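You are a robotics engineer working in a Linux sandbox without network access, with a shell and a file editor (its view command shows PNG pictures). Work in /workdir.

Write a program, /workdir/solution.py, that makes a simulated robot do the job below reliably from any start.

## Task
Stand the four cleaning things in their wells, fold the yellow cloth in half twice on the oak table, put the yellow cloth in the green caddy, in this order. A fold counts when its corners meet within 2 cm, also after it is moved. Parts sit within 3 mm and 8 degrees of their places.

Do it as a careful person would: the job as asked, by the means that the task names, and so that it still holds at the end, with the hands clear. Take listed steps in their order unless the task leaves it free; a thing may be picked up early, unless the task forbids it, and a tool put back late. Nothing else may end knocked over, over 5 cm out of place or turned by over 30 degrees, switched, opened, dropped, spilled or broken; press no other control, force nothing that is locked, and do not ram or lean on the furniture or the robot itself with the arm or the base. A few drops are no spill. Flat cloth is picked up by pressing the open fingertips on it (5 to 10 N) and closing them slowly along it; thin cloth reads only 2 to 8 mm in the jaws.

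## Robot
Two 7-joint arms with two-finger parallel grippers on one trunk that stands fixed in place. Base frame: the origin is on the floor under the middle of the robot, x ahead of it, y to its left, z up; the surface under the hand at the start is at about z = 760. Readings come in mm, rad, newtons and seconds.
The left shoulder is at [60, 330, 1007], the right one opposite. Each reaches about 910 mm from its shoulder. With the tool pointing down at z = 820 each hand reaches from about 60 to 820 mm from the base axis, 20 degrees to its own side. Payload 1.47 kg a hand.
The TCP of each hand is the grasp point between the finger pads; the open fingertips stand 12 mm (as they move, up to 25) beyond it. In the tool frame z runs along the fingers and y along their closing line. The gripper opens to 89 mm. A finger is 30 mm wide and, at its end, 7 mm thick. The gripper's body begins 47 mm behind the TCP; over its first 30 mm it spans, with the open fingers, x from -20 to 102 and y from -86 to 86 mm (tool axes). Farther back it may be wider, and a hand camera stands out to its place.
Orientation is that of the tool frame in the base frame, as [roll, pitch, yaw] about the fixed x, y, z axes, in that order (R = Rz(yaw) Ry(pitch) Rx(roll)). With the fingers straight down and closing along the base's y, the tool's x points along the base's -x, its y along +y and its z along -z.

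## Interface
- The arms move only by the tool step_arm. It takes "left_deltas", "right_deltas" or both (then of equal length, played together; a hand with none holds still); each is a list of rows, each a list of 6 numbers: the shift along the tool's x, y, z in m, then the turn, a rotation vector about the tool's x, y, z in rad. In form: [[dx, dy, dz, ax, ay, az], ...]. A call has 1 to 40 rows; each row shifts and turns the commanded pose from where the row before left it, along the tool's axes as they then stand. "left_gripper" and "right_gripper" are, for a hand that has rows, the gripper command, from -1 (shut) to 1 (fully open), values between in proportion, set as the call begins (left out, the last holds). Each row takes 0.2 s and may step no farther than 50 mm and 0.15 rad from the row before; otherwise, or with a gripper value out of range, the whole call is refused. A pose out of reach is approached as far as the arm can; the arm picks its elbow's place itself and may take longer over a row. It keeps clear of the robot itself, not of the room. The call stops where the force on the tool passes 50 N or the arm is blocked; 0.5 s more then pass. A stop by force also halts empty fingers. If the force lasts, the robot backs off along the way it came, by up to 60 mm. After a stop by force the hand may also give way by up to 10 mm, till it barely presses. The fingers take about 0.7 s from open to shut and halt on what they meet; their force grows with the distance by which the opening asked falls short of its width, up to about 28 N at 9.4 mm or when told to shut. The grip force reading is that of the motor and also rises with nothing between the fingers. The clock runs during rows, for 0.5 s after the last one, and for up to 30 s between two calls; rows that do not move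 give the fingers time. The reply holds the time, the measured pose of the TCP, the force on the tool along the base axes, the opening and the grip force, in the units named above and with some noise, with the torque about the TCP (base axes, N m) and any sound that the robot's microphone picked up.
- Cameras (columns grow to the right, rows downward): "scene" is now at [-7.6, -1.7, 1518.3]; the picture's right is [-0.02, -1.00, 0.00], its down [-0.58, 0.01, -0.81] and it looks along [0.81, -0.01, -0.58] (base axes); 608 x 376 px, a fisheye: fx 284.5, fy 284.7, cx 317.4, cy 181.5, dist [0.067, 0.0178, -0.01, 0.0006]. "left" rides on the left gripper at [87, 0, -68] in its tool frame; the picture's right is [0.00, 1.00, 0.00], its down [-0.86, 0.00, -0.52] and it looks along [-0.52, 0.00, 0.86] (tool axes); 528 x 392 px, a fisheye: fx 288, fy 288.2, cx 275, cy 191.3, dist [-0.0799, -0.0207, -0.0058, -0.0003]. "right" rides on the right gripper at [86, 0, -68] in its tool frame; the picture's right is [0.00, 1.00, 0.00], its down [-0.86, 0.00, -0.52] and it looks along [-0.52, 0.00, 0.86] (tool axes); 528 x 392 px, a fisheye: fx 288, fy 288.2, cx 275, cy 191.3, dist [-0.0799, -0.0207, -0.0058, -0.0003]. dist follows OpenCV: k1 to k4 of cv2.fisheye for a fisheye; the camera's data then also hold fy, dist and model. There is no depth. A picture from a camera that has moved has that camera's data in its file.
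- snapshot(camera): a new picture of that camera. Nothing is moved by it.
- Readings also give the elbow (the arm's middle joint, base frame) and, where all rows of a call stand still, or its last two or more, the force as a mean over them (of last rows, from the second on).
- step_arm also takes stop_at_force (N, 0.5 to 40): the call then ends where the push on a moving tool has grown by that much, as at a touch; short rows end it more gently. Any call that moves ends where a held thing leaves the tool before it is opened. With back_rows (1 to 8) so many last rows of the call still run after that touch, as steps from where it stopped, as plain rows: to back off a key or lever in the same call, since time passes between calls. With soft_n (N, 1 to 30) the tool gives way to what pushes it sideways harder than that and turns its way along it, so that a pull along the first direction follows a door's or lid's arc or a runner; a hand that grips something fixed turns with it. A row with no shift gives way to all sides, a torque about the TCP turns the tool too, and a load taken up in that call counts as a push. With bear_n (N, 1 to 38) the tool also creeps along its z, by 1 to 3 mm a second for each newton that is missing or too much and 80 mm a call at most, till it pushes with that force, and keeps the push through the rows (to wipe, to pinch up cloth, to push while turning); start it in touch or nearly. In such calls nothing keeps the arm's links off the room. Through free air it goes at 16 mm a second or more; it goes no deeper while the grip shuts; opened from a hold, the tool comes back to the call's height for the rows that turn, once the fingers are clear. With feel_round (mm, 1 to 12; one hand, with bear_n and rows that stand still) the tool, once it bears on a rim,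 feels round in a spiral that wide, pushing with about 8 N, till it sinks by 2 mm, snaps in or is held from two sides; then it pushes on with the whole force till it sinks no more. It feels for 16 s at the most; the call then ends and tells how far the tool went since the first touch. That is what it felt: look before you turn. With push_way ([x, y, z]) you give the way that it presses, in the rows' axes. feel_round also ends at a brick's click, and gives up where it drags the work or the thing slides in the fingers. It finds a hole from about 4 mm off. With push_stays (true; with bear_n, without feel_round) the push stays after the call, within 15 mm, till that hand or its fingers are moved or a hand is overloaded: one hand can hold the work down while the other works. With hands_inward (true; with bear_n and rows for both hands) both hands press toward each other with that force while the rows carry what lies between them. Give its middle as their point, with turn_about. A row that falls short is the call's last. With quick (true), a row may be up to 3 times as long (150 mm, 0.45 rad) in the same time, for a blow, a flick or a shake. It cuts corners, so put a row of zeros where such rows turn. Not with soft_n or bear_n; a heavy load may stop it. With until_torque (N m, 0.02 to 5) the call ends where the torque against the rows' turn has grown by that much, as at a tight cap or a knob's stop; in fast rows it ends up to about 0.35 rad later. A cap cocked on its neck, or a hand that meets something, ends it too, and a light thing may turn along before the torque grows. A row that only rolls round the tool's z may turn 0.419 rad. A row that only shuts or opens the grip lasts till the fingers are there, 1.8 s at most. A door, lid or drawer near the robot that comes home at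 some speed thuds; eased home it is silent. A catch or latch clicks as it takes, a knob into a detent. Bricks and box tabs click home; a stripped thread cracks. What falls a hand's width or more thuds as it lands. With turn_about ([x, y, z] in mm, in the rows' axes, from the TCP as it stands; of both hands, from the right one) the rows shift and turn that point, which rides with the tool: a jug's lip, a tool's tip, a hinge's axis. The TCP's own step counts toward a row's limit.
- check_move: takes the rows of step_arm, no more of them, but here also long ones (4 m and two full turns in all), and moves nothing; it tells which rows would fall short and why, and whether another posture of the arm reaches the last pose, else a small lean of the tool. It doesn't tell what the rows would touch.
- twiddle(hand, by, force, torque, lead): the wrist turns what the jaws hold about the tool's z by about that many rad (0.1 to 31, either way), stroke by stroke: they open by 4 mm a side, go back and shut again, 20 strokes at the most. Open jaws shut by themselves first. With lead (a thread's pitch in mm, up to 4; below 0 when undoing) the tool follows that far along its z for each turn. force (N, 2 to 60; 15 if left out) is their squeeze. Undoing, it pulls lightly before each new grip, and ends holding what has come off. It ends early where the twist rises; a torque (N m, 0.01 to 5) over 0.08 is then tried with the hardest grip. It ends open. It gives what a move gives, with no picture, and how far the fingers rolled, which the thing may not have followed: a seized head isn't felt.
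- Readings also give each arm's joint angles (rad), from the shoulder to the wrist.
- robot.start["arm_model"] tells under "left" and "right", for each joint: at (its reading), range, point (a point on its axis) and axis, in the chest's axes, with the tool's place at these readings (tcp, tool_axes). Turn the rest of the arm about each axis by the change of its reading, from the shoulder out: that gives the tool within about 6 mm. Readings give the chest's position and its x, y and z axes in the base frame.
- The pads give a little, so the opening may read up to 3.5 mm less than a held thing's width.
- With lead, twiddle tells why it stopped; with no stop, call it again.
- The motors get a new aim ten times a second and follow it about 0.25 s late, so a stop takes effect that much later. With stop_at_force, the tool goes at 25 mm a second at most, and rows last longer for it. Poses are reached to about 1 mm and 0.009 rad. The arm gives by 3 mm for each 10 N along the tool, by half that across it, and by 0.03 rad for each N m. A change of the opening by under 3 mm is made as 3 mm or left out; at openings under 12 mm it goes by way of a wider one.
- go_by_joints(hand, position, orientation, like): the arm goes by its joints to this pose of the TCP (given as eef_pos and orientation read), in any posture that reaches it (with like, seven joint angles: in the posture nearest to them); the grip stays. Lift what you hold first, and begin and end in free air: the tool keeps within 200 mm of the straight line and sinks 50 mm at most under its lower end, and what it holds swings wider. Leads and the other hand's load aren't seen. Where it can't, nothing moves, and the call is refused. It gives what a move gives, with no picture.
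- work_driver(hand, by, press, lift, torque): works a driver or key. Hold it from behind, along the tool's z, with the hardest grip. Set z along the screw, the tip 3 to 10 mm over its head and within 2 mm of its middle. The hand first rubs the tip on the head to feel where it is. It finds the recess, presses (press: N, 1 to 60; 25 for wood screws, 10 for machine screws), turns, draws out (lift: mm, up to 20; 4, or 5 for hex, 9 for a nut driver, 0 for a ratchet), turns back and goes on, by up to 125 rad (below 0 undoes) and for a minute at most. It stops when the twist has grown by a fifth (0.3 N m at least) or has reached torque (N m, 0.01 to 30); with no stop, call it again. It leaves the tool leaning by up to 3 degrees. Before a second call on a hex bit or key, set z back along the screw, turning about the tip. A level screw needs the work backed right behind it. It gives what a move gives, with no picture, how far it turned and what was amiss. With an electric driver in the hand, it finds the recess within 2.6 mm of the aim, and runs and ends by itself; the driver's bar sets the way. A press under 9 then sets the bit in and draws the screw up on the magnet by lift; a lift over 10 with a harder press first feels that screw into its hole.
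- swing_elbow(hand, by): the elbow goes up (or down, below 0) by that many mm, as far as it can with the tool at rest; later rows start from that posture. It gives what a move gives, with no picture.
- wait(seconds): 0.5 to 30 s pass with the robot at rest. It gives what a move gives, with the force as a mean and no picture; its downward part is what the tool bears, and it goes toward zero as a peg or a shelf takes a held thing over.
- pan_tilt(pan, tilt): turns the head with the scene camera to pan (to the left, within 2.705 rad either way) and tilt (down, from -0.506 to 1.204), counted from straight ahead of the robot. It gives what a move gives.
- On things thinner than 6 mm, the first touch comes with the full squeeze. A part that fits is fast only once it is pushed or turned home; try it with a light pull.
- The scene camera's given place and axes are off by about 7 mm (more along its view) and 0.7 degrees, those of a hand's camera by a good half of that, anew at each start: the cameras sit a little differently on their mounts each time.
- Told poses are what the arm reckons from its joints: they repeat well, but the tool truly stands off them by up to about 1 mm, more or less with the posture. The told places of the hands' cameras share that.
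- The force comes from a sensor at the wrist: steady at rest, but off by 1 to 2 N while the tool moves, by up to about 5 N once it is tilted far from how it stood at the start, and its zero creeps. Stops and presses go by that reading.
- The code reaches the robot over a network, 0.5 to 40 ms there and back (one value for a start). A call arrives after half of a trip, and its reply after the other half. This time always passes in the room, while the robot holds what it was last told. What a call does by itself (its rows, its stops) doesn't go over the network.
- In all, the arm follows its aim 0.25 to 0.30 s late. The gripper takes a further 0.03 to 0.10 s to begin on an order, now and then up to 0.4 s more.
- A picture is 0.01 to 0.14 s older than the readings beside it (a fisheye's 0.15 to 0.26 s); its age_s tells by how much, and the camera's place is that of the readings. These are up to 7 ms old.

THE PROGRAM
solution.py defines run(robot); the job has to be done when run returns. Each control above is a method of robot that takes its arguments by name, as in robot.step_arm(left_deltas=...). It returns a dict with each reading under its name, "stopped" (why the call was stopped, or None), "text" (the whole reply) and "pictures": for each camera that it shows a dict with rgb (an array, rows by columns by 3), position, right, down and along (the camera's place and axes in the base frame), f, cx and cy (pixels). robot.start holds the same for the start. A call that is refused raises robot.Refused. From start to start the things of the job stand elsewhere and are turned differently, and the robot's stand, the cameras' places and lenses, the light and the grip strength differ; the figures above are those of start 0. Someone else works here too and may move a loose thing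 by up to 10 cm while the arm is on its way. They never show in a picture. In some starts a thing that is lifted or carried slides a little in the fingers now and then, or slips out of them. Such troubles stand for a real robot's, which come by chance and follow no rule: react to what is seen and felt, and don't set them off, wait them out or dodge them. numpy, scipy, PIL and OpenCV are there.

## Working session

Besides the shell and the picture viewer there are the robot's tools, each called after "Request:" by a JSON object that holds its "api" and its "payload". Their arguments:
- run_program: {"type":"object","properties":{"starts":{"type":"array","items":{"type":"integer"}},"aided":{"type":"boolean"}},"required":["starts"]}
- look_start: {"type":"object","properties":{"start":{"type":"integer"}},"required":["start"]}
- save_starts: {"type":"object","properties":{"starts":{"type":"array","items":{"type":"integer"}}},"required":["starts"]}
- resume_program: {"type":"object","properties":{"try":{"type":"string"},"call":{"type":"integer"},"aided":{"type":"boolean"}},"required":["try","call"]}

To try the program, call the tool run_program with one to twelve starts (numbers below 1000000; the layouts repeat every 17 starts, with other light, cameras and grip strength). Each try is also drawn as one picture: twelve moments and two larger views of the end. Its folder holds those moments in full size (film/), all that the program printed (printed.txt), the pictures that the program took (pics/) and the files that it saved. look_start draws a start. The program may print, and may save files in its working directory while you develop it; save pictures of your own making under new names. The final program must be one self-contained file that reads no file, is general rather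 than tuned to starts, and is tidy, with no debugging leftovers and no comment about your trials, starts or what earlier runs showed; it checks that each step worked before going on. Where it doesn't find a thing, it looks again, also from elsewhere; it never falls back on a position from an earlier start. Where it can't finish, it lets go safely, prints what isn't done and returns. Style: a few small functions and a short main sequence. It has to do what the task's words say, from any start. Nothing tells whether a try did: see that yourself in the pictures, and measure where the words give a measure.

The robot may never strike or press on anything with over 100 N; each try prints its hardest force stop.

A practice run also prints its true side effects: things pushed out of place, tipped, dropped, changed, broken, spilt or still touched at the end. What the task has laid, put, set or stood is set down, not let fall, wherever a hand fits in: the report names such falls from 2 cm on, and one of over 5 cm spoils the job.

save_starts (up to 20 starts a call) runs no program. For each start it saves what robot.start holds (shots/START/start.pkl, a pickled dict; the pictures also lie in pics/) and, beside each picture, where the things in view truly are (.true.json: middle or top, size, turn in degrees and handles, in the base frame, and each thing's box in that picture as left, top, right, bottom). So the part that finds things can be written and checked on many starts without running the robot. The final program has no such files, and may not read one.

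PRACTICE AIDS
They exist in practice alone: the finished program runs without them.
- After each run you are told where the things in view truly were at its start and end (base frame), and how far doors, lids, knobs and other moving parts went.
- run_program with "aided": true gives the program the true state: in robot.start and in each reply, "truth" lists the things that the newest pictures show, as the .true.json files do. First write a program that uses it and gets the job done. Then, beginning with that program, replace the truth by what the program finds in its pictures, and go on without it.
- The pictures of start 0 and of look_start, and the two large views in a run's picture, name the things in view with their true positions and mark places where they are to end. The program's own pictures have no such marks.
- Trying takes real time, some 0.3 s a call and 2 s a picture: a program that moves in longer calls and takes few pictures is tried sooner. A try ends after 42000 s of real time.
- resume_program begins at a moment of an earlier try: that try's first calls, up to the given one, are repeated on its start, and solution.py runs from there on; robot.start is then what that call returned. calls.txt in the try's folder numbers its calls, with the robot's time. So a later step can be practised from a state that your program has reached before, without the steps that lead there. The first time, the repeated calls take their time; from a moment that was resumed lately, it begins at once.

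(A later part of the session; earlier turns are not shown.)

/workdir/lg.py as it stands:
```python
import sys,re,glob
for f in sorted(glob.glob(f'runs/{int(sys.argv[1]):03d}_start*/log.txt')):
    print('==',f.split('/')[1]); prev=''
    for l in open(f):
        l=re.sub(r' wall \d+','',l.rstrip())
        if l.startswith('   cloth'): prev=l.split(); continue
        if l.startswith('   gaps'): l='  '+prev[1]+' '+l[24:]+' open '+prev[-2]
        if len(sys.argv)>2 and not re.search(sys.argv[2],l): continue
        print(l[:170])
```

Request:
{"api": "run_program", "payload": {"starts": [18,19,20,21,22,23,26,27,31,32], "aided": true}}

```text
start 18: the program ran to its end; ended at 54 s after 40 calls; force stops 0; side effects: none; picture: runs/026_start18/film.png
truly, at the start (base frame, mm): green caddy middle [561.0, 137.0, 773.0], turned 74.0 degrees; screen spray middle [745.0, 388.0, 818.0], turned -130.0 degrees; alcohol bottle middle [471.0, 366.0, 805.0], turned 39.0 degrees; swab tube middle [521.0, 478.0, 804.0], turned 45.0 degrees; lens brush middle [592.0, 329.0, 805.0], turned -108.0 degrees; yellow cloth middle [640.0, -189.0, 777.0], its own corners [[630.0, -119.0, 775.0], [603.0, -195.0, 761.0], [634.0, -328.0, 761.0], [720.0, -107.0, 761.0]], 31% lying open; green caddy top [569.0, 165.0, 764.0], turned 74.0 degrees; fan tester switch middle [755.0, 58.0, 788.0], turned to -9.0 degrees (shut -9.0, open 9.0); fan tester middle [791.0, 50.0, 776.0], turned -90.0 degrees; fan tester battery middle [832.0, 50.0, 771.0], turned -90.0 degrees
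truly, at the end (base frame, mm): green caddy middle [561.0, 137.0, 773.0], turned 74.0 degrees; screen spray middle [745.0, 388.0, 818.0], turned -130.0 degrees; alcohol bottle middle [471.0, 366.0, 805.0], turned 39.0 degrees; swab tube middle [521.0, 478.0, 804.0], turned 45.0 degrees; lens brush middle [592.0, 329.0, 805.0], turned -108.0 degrees; yellow cloth middle [640.0, -189.0, 777.0], its own corners [[630.0, -119.0, 775.0], [603.0, -195.0, 761.0], [634.0, -328.0, 761.0], [720.0, -107.0, 761.0]], 31% lying open; green caddy top [569.0, 165.0, 764.0], turned 74.0 degrees; cross screwdriver middle [505.0, -730.0, 775.0], turned -88.0 degrees
truly, parts that move: fan tester switch turns from -9 (shut) to 9 (open) degrees: -9 at the start, -9 to -9 on the way, -9 at the end; current dial turns from 0 (shut) to 240 (open) degrees: -0 at the start, -0 to -0 on the way, -0 at the end; load switch turns from -9 (shut) to 9 (open) degrees: -9 at the start, -9 to -9 on the way, -9 at the end

start 19: the program ran to its end; ended at 57 s after 40 calls; force stops 0; side effects: none; picture: runs/026_start19/film.png
truly, at the start (base frame, mm): green caddy middle [591.0, 18.0, 773.0], turned -105.0 degrees; screen spray middle [544.0, 333.0, 818.0], turned 149.0 degrees; alcohol bottle middle [539.0, 224.0, 805.0], turned -149.0 degrees; swab tube middle [726.0, 286.0, 804.0], turned 84.0 degrees; lens brush middle [788.0, 270.0, 805.0], turned -53.0 degrees; yellow cloth middle [547.0, -363.0, 775.0], its own corners [[544.0, -278.0, 767.0], [511.0, -359.0, 761.0], [529.0, -490.0, 761.0], [638.0, -295.0, 761.0]], 29% lying open; green caddy top [584.0, -10.0, 764.0], turned -105.0 degrees; fan tester switch middle [755.0, -92.0, 788.0], turned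 to -9.0 degrees (shut -9.0, open 9.0); fan tester middle [790.0, -100.0, 776.0], turned -90.0 degrees; mains connector middle [765.0, 24.0, 767.0], turned 0.0 degrees
truly, at the end (base frame, mm): green caddy middle [591.0, 18.0, 773.0], turned -105.0 degrees; screen spray middle [544.0, 333.0, 818.0], turned 149.0 degrees; alcohol bottle middle [539.0, 224.0, 805.0], turned -149.0 degrees; swab tube middle [726.0, 286.0, 804.0], turned 84.0 degrees; lens brush middle [788.0, 270.0, 805.0], turned -53.0 degrees; yellow cloth middle [547.0, -363.0, 775.0], its own corners [[544.0, -278.0, 767.0], [511.0, -359.0, 761.0], [529.0, -490.0, 761.0], [638.0, -295.0, 761.0]], 29% lying open; green caddy top [584.0, -10.0, 764.0], turned -105.0 degrees
truly, parts that move: fan tester switch turns from -9 (shut) to 9 (open) degrees: -9 at the start, -9 to -9 on the way, -9 at the end; load switch turns from -9 (shut) to 9 (open) degrees: -9 at the start, -9 to -9 on the way, -9 at the end; current dial turns from 0 (shut) to 240 (open) degrees: -0 at the start, -0 to -0 on the way, -0 at the end

start 20: the program ran to its end; ended at 53 s after 40 calls; force stops 0; side effects: none; picture: runs/026_start20/film.png
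truly, at the start (base frame, mm): green caddy middle [554.0, 147.0, 773.0], turned -94.0 degrees; screen spray middle [693.0, 365.0, 818.0], turned -27.0 degrees; alcohol bottle middle [568.0, 331.0, 805.0], turned 143.0 degrees; swab tube middle [456.0, 327.0, 804.0], turned -67.0 degrees; lens brush middle [595.0, 384.0, 805.0], turned -98.0 degrees; yellow cloth middle [502.0, -245.0, 777.0], its own corners [[535.0, -168.0, 771.0], [476.0, -237.0, 761.0], [454.0, -360.0, 761.0], [599.0, -231.0, 761.0]], 24% lying open; green caddy top [552.0, 118.0, 764.0], turned -94.0 degrees; fan tester switch middle [705.0, 8.0, 788.0], turned to -9.0 degrees (shut -9.0, open 9.0); fan tester middle [740.0, 0.0, 776.0], turned -90.0 degrees; mains connector middle [715.0, 123.0, 767.0], turned 0.0 degrees
truly, at the end (base frame, mm): green caddy middle [554.0, 147.0, 773.0], turned -94.0 degrees; screen spray middle [693.0, 365.0, 818.0], turned -27.0 degrees; alcohol bottle middle [568.0, 331.0, 805.0], turned 143.0 degrees; swab tube middle [456.0, 327.0, 804.0], turned -67.0 degrees; lens brush middle [595.0, 384.0, 805.0], turned -98.0 degrees; yellow cloth middle [502.0, -245.0, 777.0], its own corners [[535.0, -168.0, 771.0], [476.0, -237.0, 761.0], [454.0, -360.0, 761.0], [599.0, -231.0, 761.0]], 24% lying open; green caddy top [552.0, 118.0, 764.0], turned -94.0 degrees; cross screwdriver middle [455.0, -780.0, 775.0], turned -88.0 degrees
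truly, parts that move: fan tester switch turns from -9 (shut) to 9 (open) degrees: -9 at the start, -9 to -9 on the way, -9 at the end; load switch turns from -9 (shut) to 9 (open) degrees: -9 at the start, -9 to -9 on the way, -9 at the end; current dial turns from 0 (shut) to 240 (open) degrees: -0 at the start, -0 to -0 on the way, -0 at the end

start 21: the program ran to its end; ended at 45 s after 39 calls; force stops 0; side effects: none; picture: runs/026_start21/film.png
truly, at the start (base frame, mm): green caddy middle [454.0, 161.0, 773.0], turned -90.0 degrees; screen spray middle [701.0, 235.0, 818.0], turned 43.0 degrees; alcohol bottle middle [397.0, 371.0, 805.0], turned -63.0 degrees; swab tube middle [456.0, 377.0, 804.0], turned -136.0 degrees; lens brush middle [696.0, 388.0, 805.0], turned -99.0 degrees; yellow cloth middle [473.0, -270.0, 777.0], its own corners [[504.0, -208.0, 761.0], [432.0, -256.0, 761.0], [405.0, -385.0, 761.0], [579.0, -250.0, 761.0]], 27% lying open; green caddy top [454.0, 132.0, 764.0], turned -90.0 degrees; fan tester switch middle [655.0, 8.0, 788.0], turned to -9.0 degrees (shut -9.0, open 9.0); mains connector middle [665.0, 123.0, 767.0], turned 0.0 degrees; mains lead middle [829.0, 342.0, 778.0]; fan tester middle [690.0, 0.0, 776.0], turned -90.0 degrees
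truly, at the end (base frame, mm): green caddy middle [454.0, 161.0, 773.0], turned -90.0 degrees; screen spray middle [701.0, 235.0, 818.0], turned 43.0 degrees; alcohol bottle middle [397.0, 371.0, 805.0], turned -63.0 degrees; swab tube middle [456.0, 377.0, 804.0], turned -136.0 degrees; lens brush middle [696.0, 388.0, 805.0], turned -99.0 degrees; yellow cloth middle [473.0, -270.0, 777.0], its own corners [[504.0, -208.0, 761.0], [432.0, -256.0, 761.0], [405.0, -385.0, 761.0], [579.0, -250.0, 761.0]], 27% lying open; green caddy top [454.0, 132.0, 764.0], turned -90.0 degrees; cross screwdriver middle [405.0, -780.0, 775.0], turned -88.0 degrees; brick cover middle [530.0, -765.0, 797.0], turned -94.0 degrees
truly, parts that move: fan tester switch turns from -9 (shut) to 9 (open) degrees: -9 at the start, -9 to -9 on the way, -9 at the end; load switch turns from -9 (shut) to 9 (open) degrees: -9 at the start, -9 to -9 on the way, -9 at the end; current dial turns from 0 (shut) to 240 (open) degrees: -0 at the start, -0 to -0 on the way, -0 at the end; power block switch turns from -9 (shut) to 9 (open) degrees: -9 at the start, -9 to -9 on the way, -9 at the end

start 22: the program ran to its end; ended at 45 s after 39 calls; force stops 0; side effects: none; picture: runs/026_start22/film.png
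truly, at the start (base frame, mm): green caddy middle [532.0, 247.0, 773.0], turned -172.0 degrees; screen spray middle [577.0, 442.0, 818.0], turned 170.0 degrees; alcohol bottle middle [724.0, 472.0, 805.0], turned -3.0 degrees; swab tube middle [482.0, 467.0, 804.0], turned 84.0 degrees; lens brush middle [716.0, 394.0, 805.0], turned -84.0 degrees; yellow cloth middle [547.0, -99.0, 777.0], its own corners [[581.0, -36.0, 768.0], [516.0, -81.0, 761.0], [515.0, -222.0, 761.0], [649.0, -79.0, 762.0]], 25% lying open; green caddy top [503.0, 243.0, 764.0], turned -172.0 degrees; fan tester switch middle [705.0, 58.0, 788.0], turned to -9.0 degrees (shut -9.0, open 9.0)
truly, at the end (base frame, mm): green caddy middle [532.0, 247.0, 773.0], turned -172.0 degrees; screen spray middle [577.0, 442.0, 818.0], turned 170.0 degrees; alcohol bottle middle [724.0, 472.0, 805.0], turned -3.0 degrees; swab tube middle [482.0, 467.0, 804.0], turned 84.0 degrees; lens brush middle [716.0, 394.0, 805.0], turned -84.0 degrees; yellow cloth middle [547.0, -99.0, 777.0], its own corners [[581.0, -36.0, 768.0], [516.0, -81.0, 761.0], [515.0, -222.0, 761.0], [649.0, -79.0, 762.0]], 25% lying open; green caddy top [503.0, 243.0, 764.0], turned -172.0 degrees; cross screwdriver middle [455.0, -730.0, 775.0], turned -88.0 degrees; brick cover middle [580.0, -715.0, 797.0], turned -94.0 degrees
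truly, parts that move: fan tester switch turns from -9 (shut) to 9 (open) degrees: -9 at the start, -9 to -9 on the way, -9 at the end; current dial turns from 0 (shut) to 240 (open) degrees: -0 at the start, -0 to -0 on the way, -0 at the end; load switch turns from -9 (shut) to 9 (open) degrees: -9 at the start, -9 to -9 on the way, -9 at the end

start 23: the program ran to its end; ended at 55 s after 40 calls; force stops 0; side effects: none; picture: runs/026_start23/film.png
truly, at the start (base frame, mm): green caddy middle [534.0, 80.0, 773.0], turned -98.0 degrees; screen spray middle [402.0, 386.0, 818.0], turned -33.0 degrees; alcohol bottle middle [500.0, 369.0, 805.0], turned 42.0 degrees; swab tube middle [550.0, 303.0, 804.0], turned 35.0 degrees; lens brush middle [695.0, 321.0, 805.0], turned -124.0 degrees; yellow cloth middle [468.0, -270.0, 774.0], its own corners [[473.0, -204.0, 768.0], [436.0, -271.0, 761.0], [483.0, -402.0, 761.0], [534.0, -187.0, 761.0]], 27% lying open; green caddy top [529.0, 51.0, 764.0], turned -98.0 degrees; fan tester switch middle [705.0, -42.0, 788.0], turned to -9.0 degrees (shut -9.0, open 9.0); fan tester middle [740.0, -50.0, 776.0], turned -90.0 degrees; mains connector middle [715.0, 73.0, 767.0], turned 0.0 degrees; fan tester battery middle [782.0, -50.0, 771.0], turned -90.0 degrees; mains lead middle [879.0, 292.0, 778.0]; current dial middle [827.0, 23.0, 825.0], turned to -0.0 degrees (shut 0.0, open 240.0)
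truly, at the end (base frame, mm): green caddy middle [534.0, 80.0, 773.0], turned -98.0 degrees; screen spray middle [402.0, 386.0, 818.0], turned -33.0 degrees; alcohol bottle middle [500.0, 369.0, 805.0], turned 42.0 degrees; swab tube middle [550.0, 303.0, 804.0], turned 35.0 degrees; lens brush middle [695.0, 321.0, 805.0], turned -124.0 degrees; yellow cloth middle [468.0, -270.0, 774.0], its own corners [[473.0, -204.0, 768.0], [436.0, -271.0, 761.0], [483.0, -402.0, 761.0], [534.0, -187.0, 761.0]], 27% lying open; green caddy top [529.0, 51.0, 764.0], turned -98.0 degrees
truly, parts that move: fan tester switch turns from -9 (shut) to 9 (open) degrees: -9 at the start, -9 to -9 on the way, -9 at the end; current dial turns from 0 (shut) to 240 (open) degrees: -0 at the start, -0 to -0 on the way, -0 at the end; load switch turns from -9 (shut) to 9 (open) degrees: -9 at the start, -9 to -9 on the way, -9 at the end

start 26: the program ran to its end; ended at 56 s after 40 calls; force stops 0; side effects: none; picture: runs/026_start26/film.png
truly, at the start (base frame, mm): green caddy middle [589.0, 88.0, 773.0], turned -104.0 degrees; screen spray middle [508.0, 404.0, 818.0], turned 110.0 degrees; alcohol bottle middle [564.0, 286.0, 805.0], turned -66.0 degrees; swab tube middle [493.0, 274.0, 804.0], turned 23.0 degrees; lens brush middle [748.0, 409.0, 805.0], turned -86.0 degrees; yellow cloth middle [632.0, -227.0, 776.0], its own corners [[601.0, -157.0, 761.0], [595.0, -242.0, 761.0], [652.0, -354.0, 775.0], [689.0, -143.0, 761.0]], 26% lying open; green caddy top [582.0, 60.0, 764.0], turned -104.0 degrees; fan tester switch middle [755.0, 8.0, 788.0], turned to -9.0 degrees (shut -9.0, open 9.0)
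truly, at the end (base frame, mm): green caddy middle [589.0, 88.0, 773.0], turned -104.0 degrees; screen spray middle [508.0, 404.0, 818.0], turned 110.0 degrees; alcohol bottle middle [564.0, 286.0, 805.0], turned -66.0 degrees; swab tube middle [493.0, 274.0, 804.0], turned 23.0 degrees; lens brush middle [748.0, 409.0, 805.0], turned -86.0 degrees; yellow cloth middle [632.0, -227.0, 776.0], its own corners [[601.0, -157.0, 761.0], [595.0, -242.0, 761.0], [652.0, -354.0, 775.0], [689.0, -143.0, 761.0]], 26% lying open; green caddy top [582.0, 60.0, 764.0], turned -104.0 degrees; cross screwdriver middle [505.0, -780.0, 775.0], turned -88.0 degrees
truly, parts that move: fan tester switch turns from -9 (shut) to 9 (open) degrees: -9 at the start, -9 to -9 on the way, -9 at the end; current dial turns from 0 (shut) to 240 (open) degrees: -0 at the start, -0 to -0 on the way, -0 at the end; load switch turns from -9 (shut) to 9 (open) degrees: -9 at the start, -9 to -9 on the way, -9 at the end

start 27: the program ran to its end; ended at 52 s after 40 calls; force stops 0; side effects: none; picture: runs/026_start27/film.png
truly, at the start (base frame, mm): green caddy middle [552.0, 147.0, 773.0], turned -91.0 degrees; screen spray middle [729.0, 434.0, 818.0], turned 142.0 degrees; alcohol bottle middle [712.0, 151.0, 805.0], turned 37.0 degrees; swab tube middle [567.0, 341.0, 804.0], turned -79.0 degrees; lens brush middle [691.0, 222.0, 805.0], turned -98.0 degrees; yellow cloth middle [577.0, -186.0, 776.0], its own corners [[580.0, -130.0, 769.0], [535.0, -189.0, 761.0], [580.0, -310.0, 761.0], [661.0, -107.0, 761.0]], 27% lying open; green caddy top [551.0, 118.0, 764.0], turned -91.0 degrees; mains connector middle [765.0, 123.0, 767.0], turned 0.0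 degrees
truly, at the end (base frame, mm): green caddy middle [552.0, 147.0, 773.0], turned -91.0 degrees; screen spray middle [729.0, 434.0, 818.0], turned 142.0 degrees; alcohol bottle middle [712.0, 151.0, 805.0], turned 37.0 degrees; swab tube middle [567.0, 341.0, 804.0], turned -79.0 degrees; lens brush middle [691.0, 222.0, 805.0], turned -98.0 degrees; yellow cloth middle [577.0, -186.0, 776.0], its own corners [[580.0, -130.0, 769.0], [535.0, -189.0, 761.0], [580.0, -310.0, 761.0], [661.0, -107.0, 761.0]], 27% lying open; green caddy top [551.0, 118.0, 764.0], turned -91.0 degrees; cross screwdriver middle [505.0, -780.0, 775.0], turned -88.0 degrees
truly, parts that move: load switch turns from -9 (shut) to 9 (open) degrees: -9 at the start, -9 to -9 on the way, -9 at the end; fan tester switch turns from -9 (shut) to 9 (open) degrees: -9 at the start, -9 to -9 on the way, -9 at the end; current dial turns from 0 (shut) to 240 (open) degrees: -0 at the start, -0 to -0 on the way, -0 at the end

start 31: the program ran to its end; ended at 48 s after 39 calls; force stops 0; side effects: none; picture: runs/026_start31/film.png
truly, at the start (base frame, mm): green caddy middle [554.0, 6.0, 773.0], turned 180.0 degrees; screen spray middle [444.0, 238.0, 818.0], turned 29.0 degrees; alcohol bottle middle [561.0, 195.0, 805.0], turned -46.0 degrees; swab tube middle [701.0, 206.0, 804.0], turned 26.0 degrees; lens brush middle [645.0, 172.0, 805.0], turned -75.0 degrees; yellow cloth middle [550.0, -303.0, 774.0], its own corners [[583.0, -238.0, 767.0], [514.0, -280.0, 761.0], [488.0, -410.0, 761.0], [656.0, -278.0, 761.0]], 28% lying open; green caddy top [525.0, 6.0, 764.0], turned 180.0 degrees
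truly, at the end (base frame, mm): green caddy middle [554.0, 6.0, 773.0], turned 180.0 degrees; screen spray middle [444.0, 238.0, 818.0], turned 29.0 degrees; alcohol bottle middle [561.0, 195.0, 805.0], turned -46.0 degrees; swab tube middle [701.0, 206.0, 804.0], turned 26.0 degrees; lens brush middle [645.0, 172.0, 805.0], turned -75.0 degrees; yellow cloth middle [550.0, -303.0, 774.0], its own corners [[583.0, -238.0, 767.0], [514.0, -280.0, 761.0], [488.0, -410.0, 761.0], [656.0, -278.0, 761.0]], 28% lying open; green caddy top [525.0, 6.0, 764.0], turned 180.0 degrees
truly, parts that move: load switch turns from -9 (shut) to 9 (open) degrees: -9 at the start, -9 to -9 on the way, -9 at the end; current dial turns from 0 (shut) to 240 (open) degrees: -0 at the start, -0 to -0 on the way, -0 at the end; fan tester switch turns from -9 (shut) to 9 (open) degrees: -9 at the start, -9 to -9 on the way, -9 at the end

start 32: the program ran to its end; ended at 45 s after 39 calls; force stops 0; side effects: none; picture: runs/026_start32/film.png
truly, at the start (base frame, mm): green caddy middle [571.0, 46.0, 773.0], turned -87.0 degrees; screen spray middle [623.0, 341.0, 818.0], turned 77.0 degrees; alcohol bottle middle [567.0, 255.0, 805.0], turned 153.0 degrees; swab tube middle [761.0, 267.0, 804.0], turned -140.0 degrees; lens brush middle [802.0, 322.0, 805.0], turned -115.0 degrees; yellow cloth middle [579.0, -235.0, 776.0], its own corners [[555.0, -160.0, 761.0], [535.0, -248.0, 761.0], [624.0, -363.0, 761.0], [650.0, -136.0, 761.0]], 29% lying open; green caddy top [573.0, 17.0, 764.0], turned -87.0 degrees
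truly, at the end (base frame, mm): green caddy middle [571.0, 46.0, 773.0], turned -87.0 degrees; screen spray middle [623.0, 341.0, 818.0], turned 77.0 degrees; alcohol bottle middle [567.0, 255.0, 805.0], turned 153.0 degrees; swab tube middle [761.0, 267.0, 804.0], turned -140.0 degrees; lens brush middle [802.0, 322.0, 805.0], turned -115.0 degrees; yellow cloth middle [579.0, -235.0, 776.0], its own corners [[555.0, -160.0, 761.0], [535.0, -248.0, 761.0], [624.0, -363.0, 761.0], [650.0, -136.0, 761.0]], 29% lying open; green caddy top [573.0, 17.0, 764.0], turned -87.0 degrees
truly, parts that move: current dial turns from 0 (shut) to 240 (open) degrees: -0 at the start, -0 to -0 on the way, -0 at the end; fan tester switch turns from -9 (shut) to 9 (open) degrees: -9 at the start, -9 to -9 on the way, -9 at the end; load switch turns from -9 (shut) to 9 (open) degrees: -9 at the start, -9 to -9 on the way, -9 at the end
```

```bash
cd /workdir; python lg.py 26 | cut -c1-150
```

```text
== 026_start18
== 026_start19
== 026_start20
== 026_start21
== 026_start22
== 026_start23
== 026_start26
== 026_start27
== 026_start31
== 026_start32
```

```bash
cd /workdir && ls && ls dev runs
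```

```text
__pycache__
dev
lg.py
mont.py
pics
runs
shots
solution.py
start0
summ.py
tops.py
v
dev:
b2.py
base.py
cal.py
cam.py
e1.py
e10.py
e11.py
e12.py
e13.py
e14.py
e15.py
e16.py
e17.py
e18.py
e19.py
e2.py
e20.py
e21.py
e22.py
e23.py
e3.py
e4.py
e5.py
e6.py
e7.py
e8.py
e9.py
ik.py
l3.py
l4.py
l5.py
l6.py
l7.py
t1.py
wrap.py

runs:
002_start0
003_start0
004_start0
005_start0
005_start1
005_start10
005_start3
005_start4
005_start5
006_start0
006_start12
006_start6
007_start0
007_start12
007_start4
007_start6
008_start10
008_start4
008_start5
008_start6
009_start0
009_start10
009_start12
009_start4
009_start5
009_start6
010_start12
011_start0
011_start10
011_start12
011_start4
011_start5
011_start6
012_start0
012_start10
012_start12
012_start4
012_start5
012_start6
013_start10
014_start10
015_start10
016_start0
016_start10
016_start12
016_start13
016_start4
016_start5
016_start6
016_start8
017_start0
017_start1
017_start10
017_start12
017_start13
017_start15
017_start2
017_start4
017_start5
017_start6
017_start7
017_start8
018_start0
018_start1
018_start10
018_start13
018_start2
018_start5
018_start7
018_start8
019_start11
019_start13
019_start4
019_start8
020_start0
020_start1
020_start10
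020_start13
020_start2
020_start5
020_start7
020_start8
021_start12
021_start13
021_start4
022_start0
022_start11
022_start12
022_start13
022_start4
022_start7
022_start8
023_start0
023_start1
023_start12
023_start8
024_start0
024_start11
024_start2
024_start4
024_start5
024_start7
025_start0
025_start11
025_start2
025_start4
025_start5
026_start18
026_start19
026_start20
026_start21
026_start22
026_start23
026_start26
026_start27
026_start31
026_start32
```

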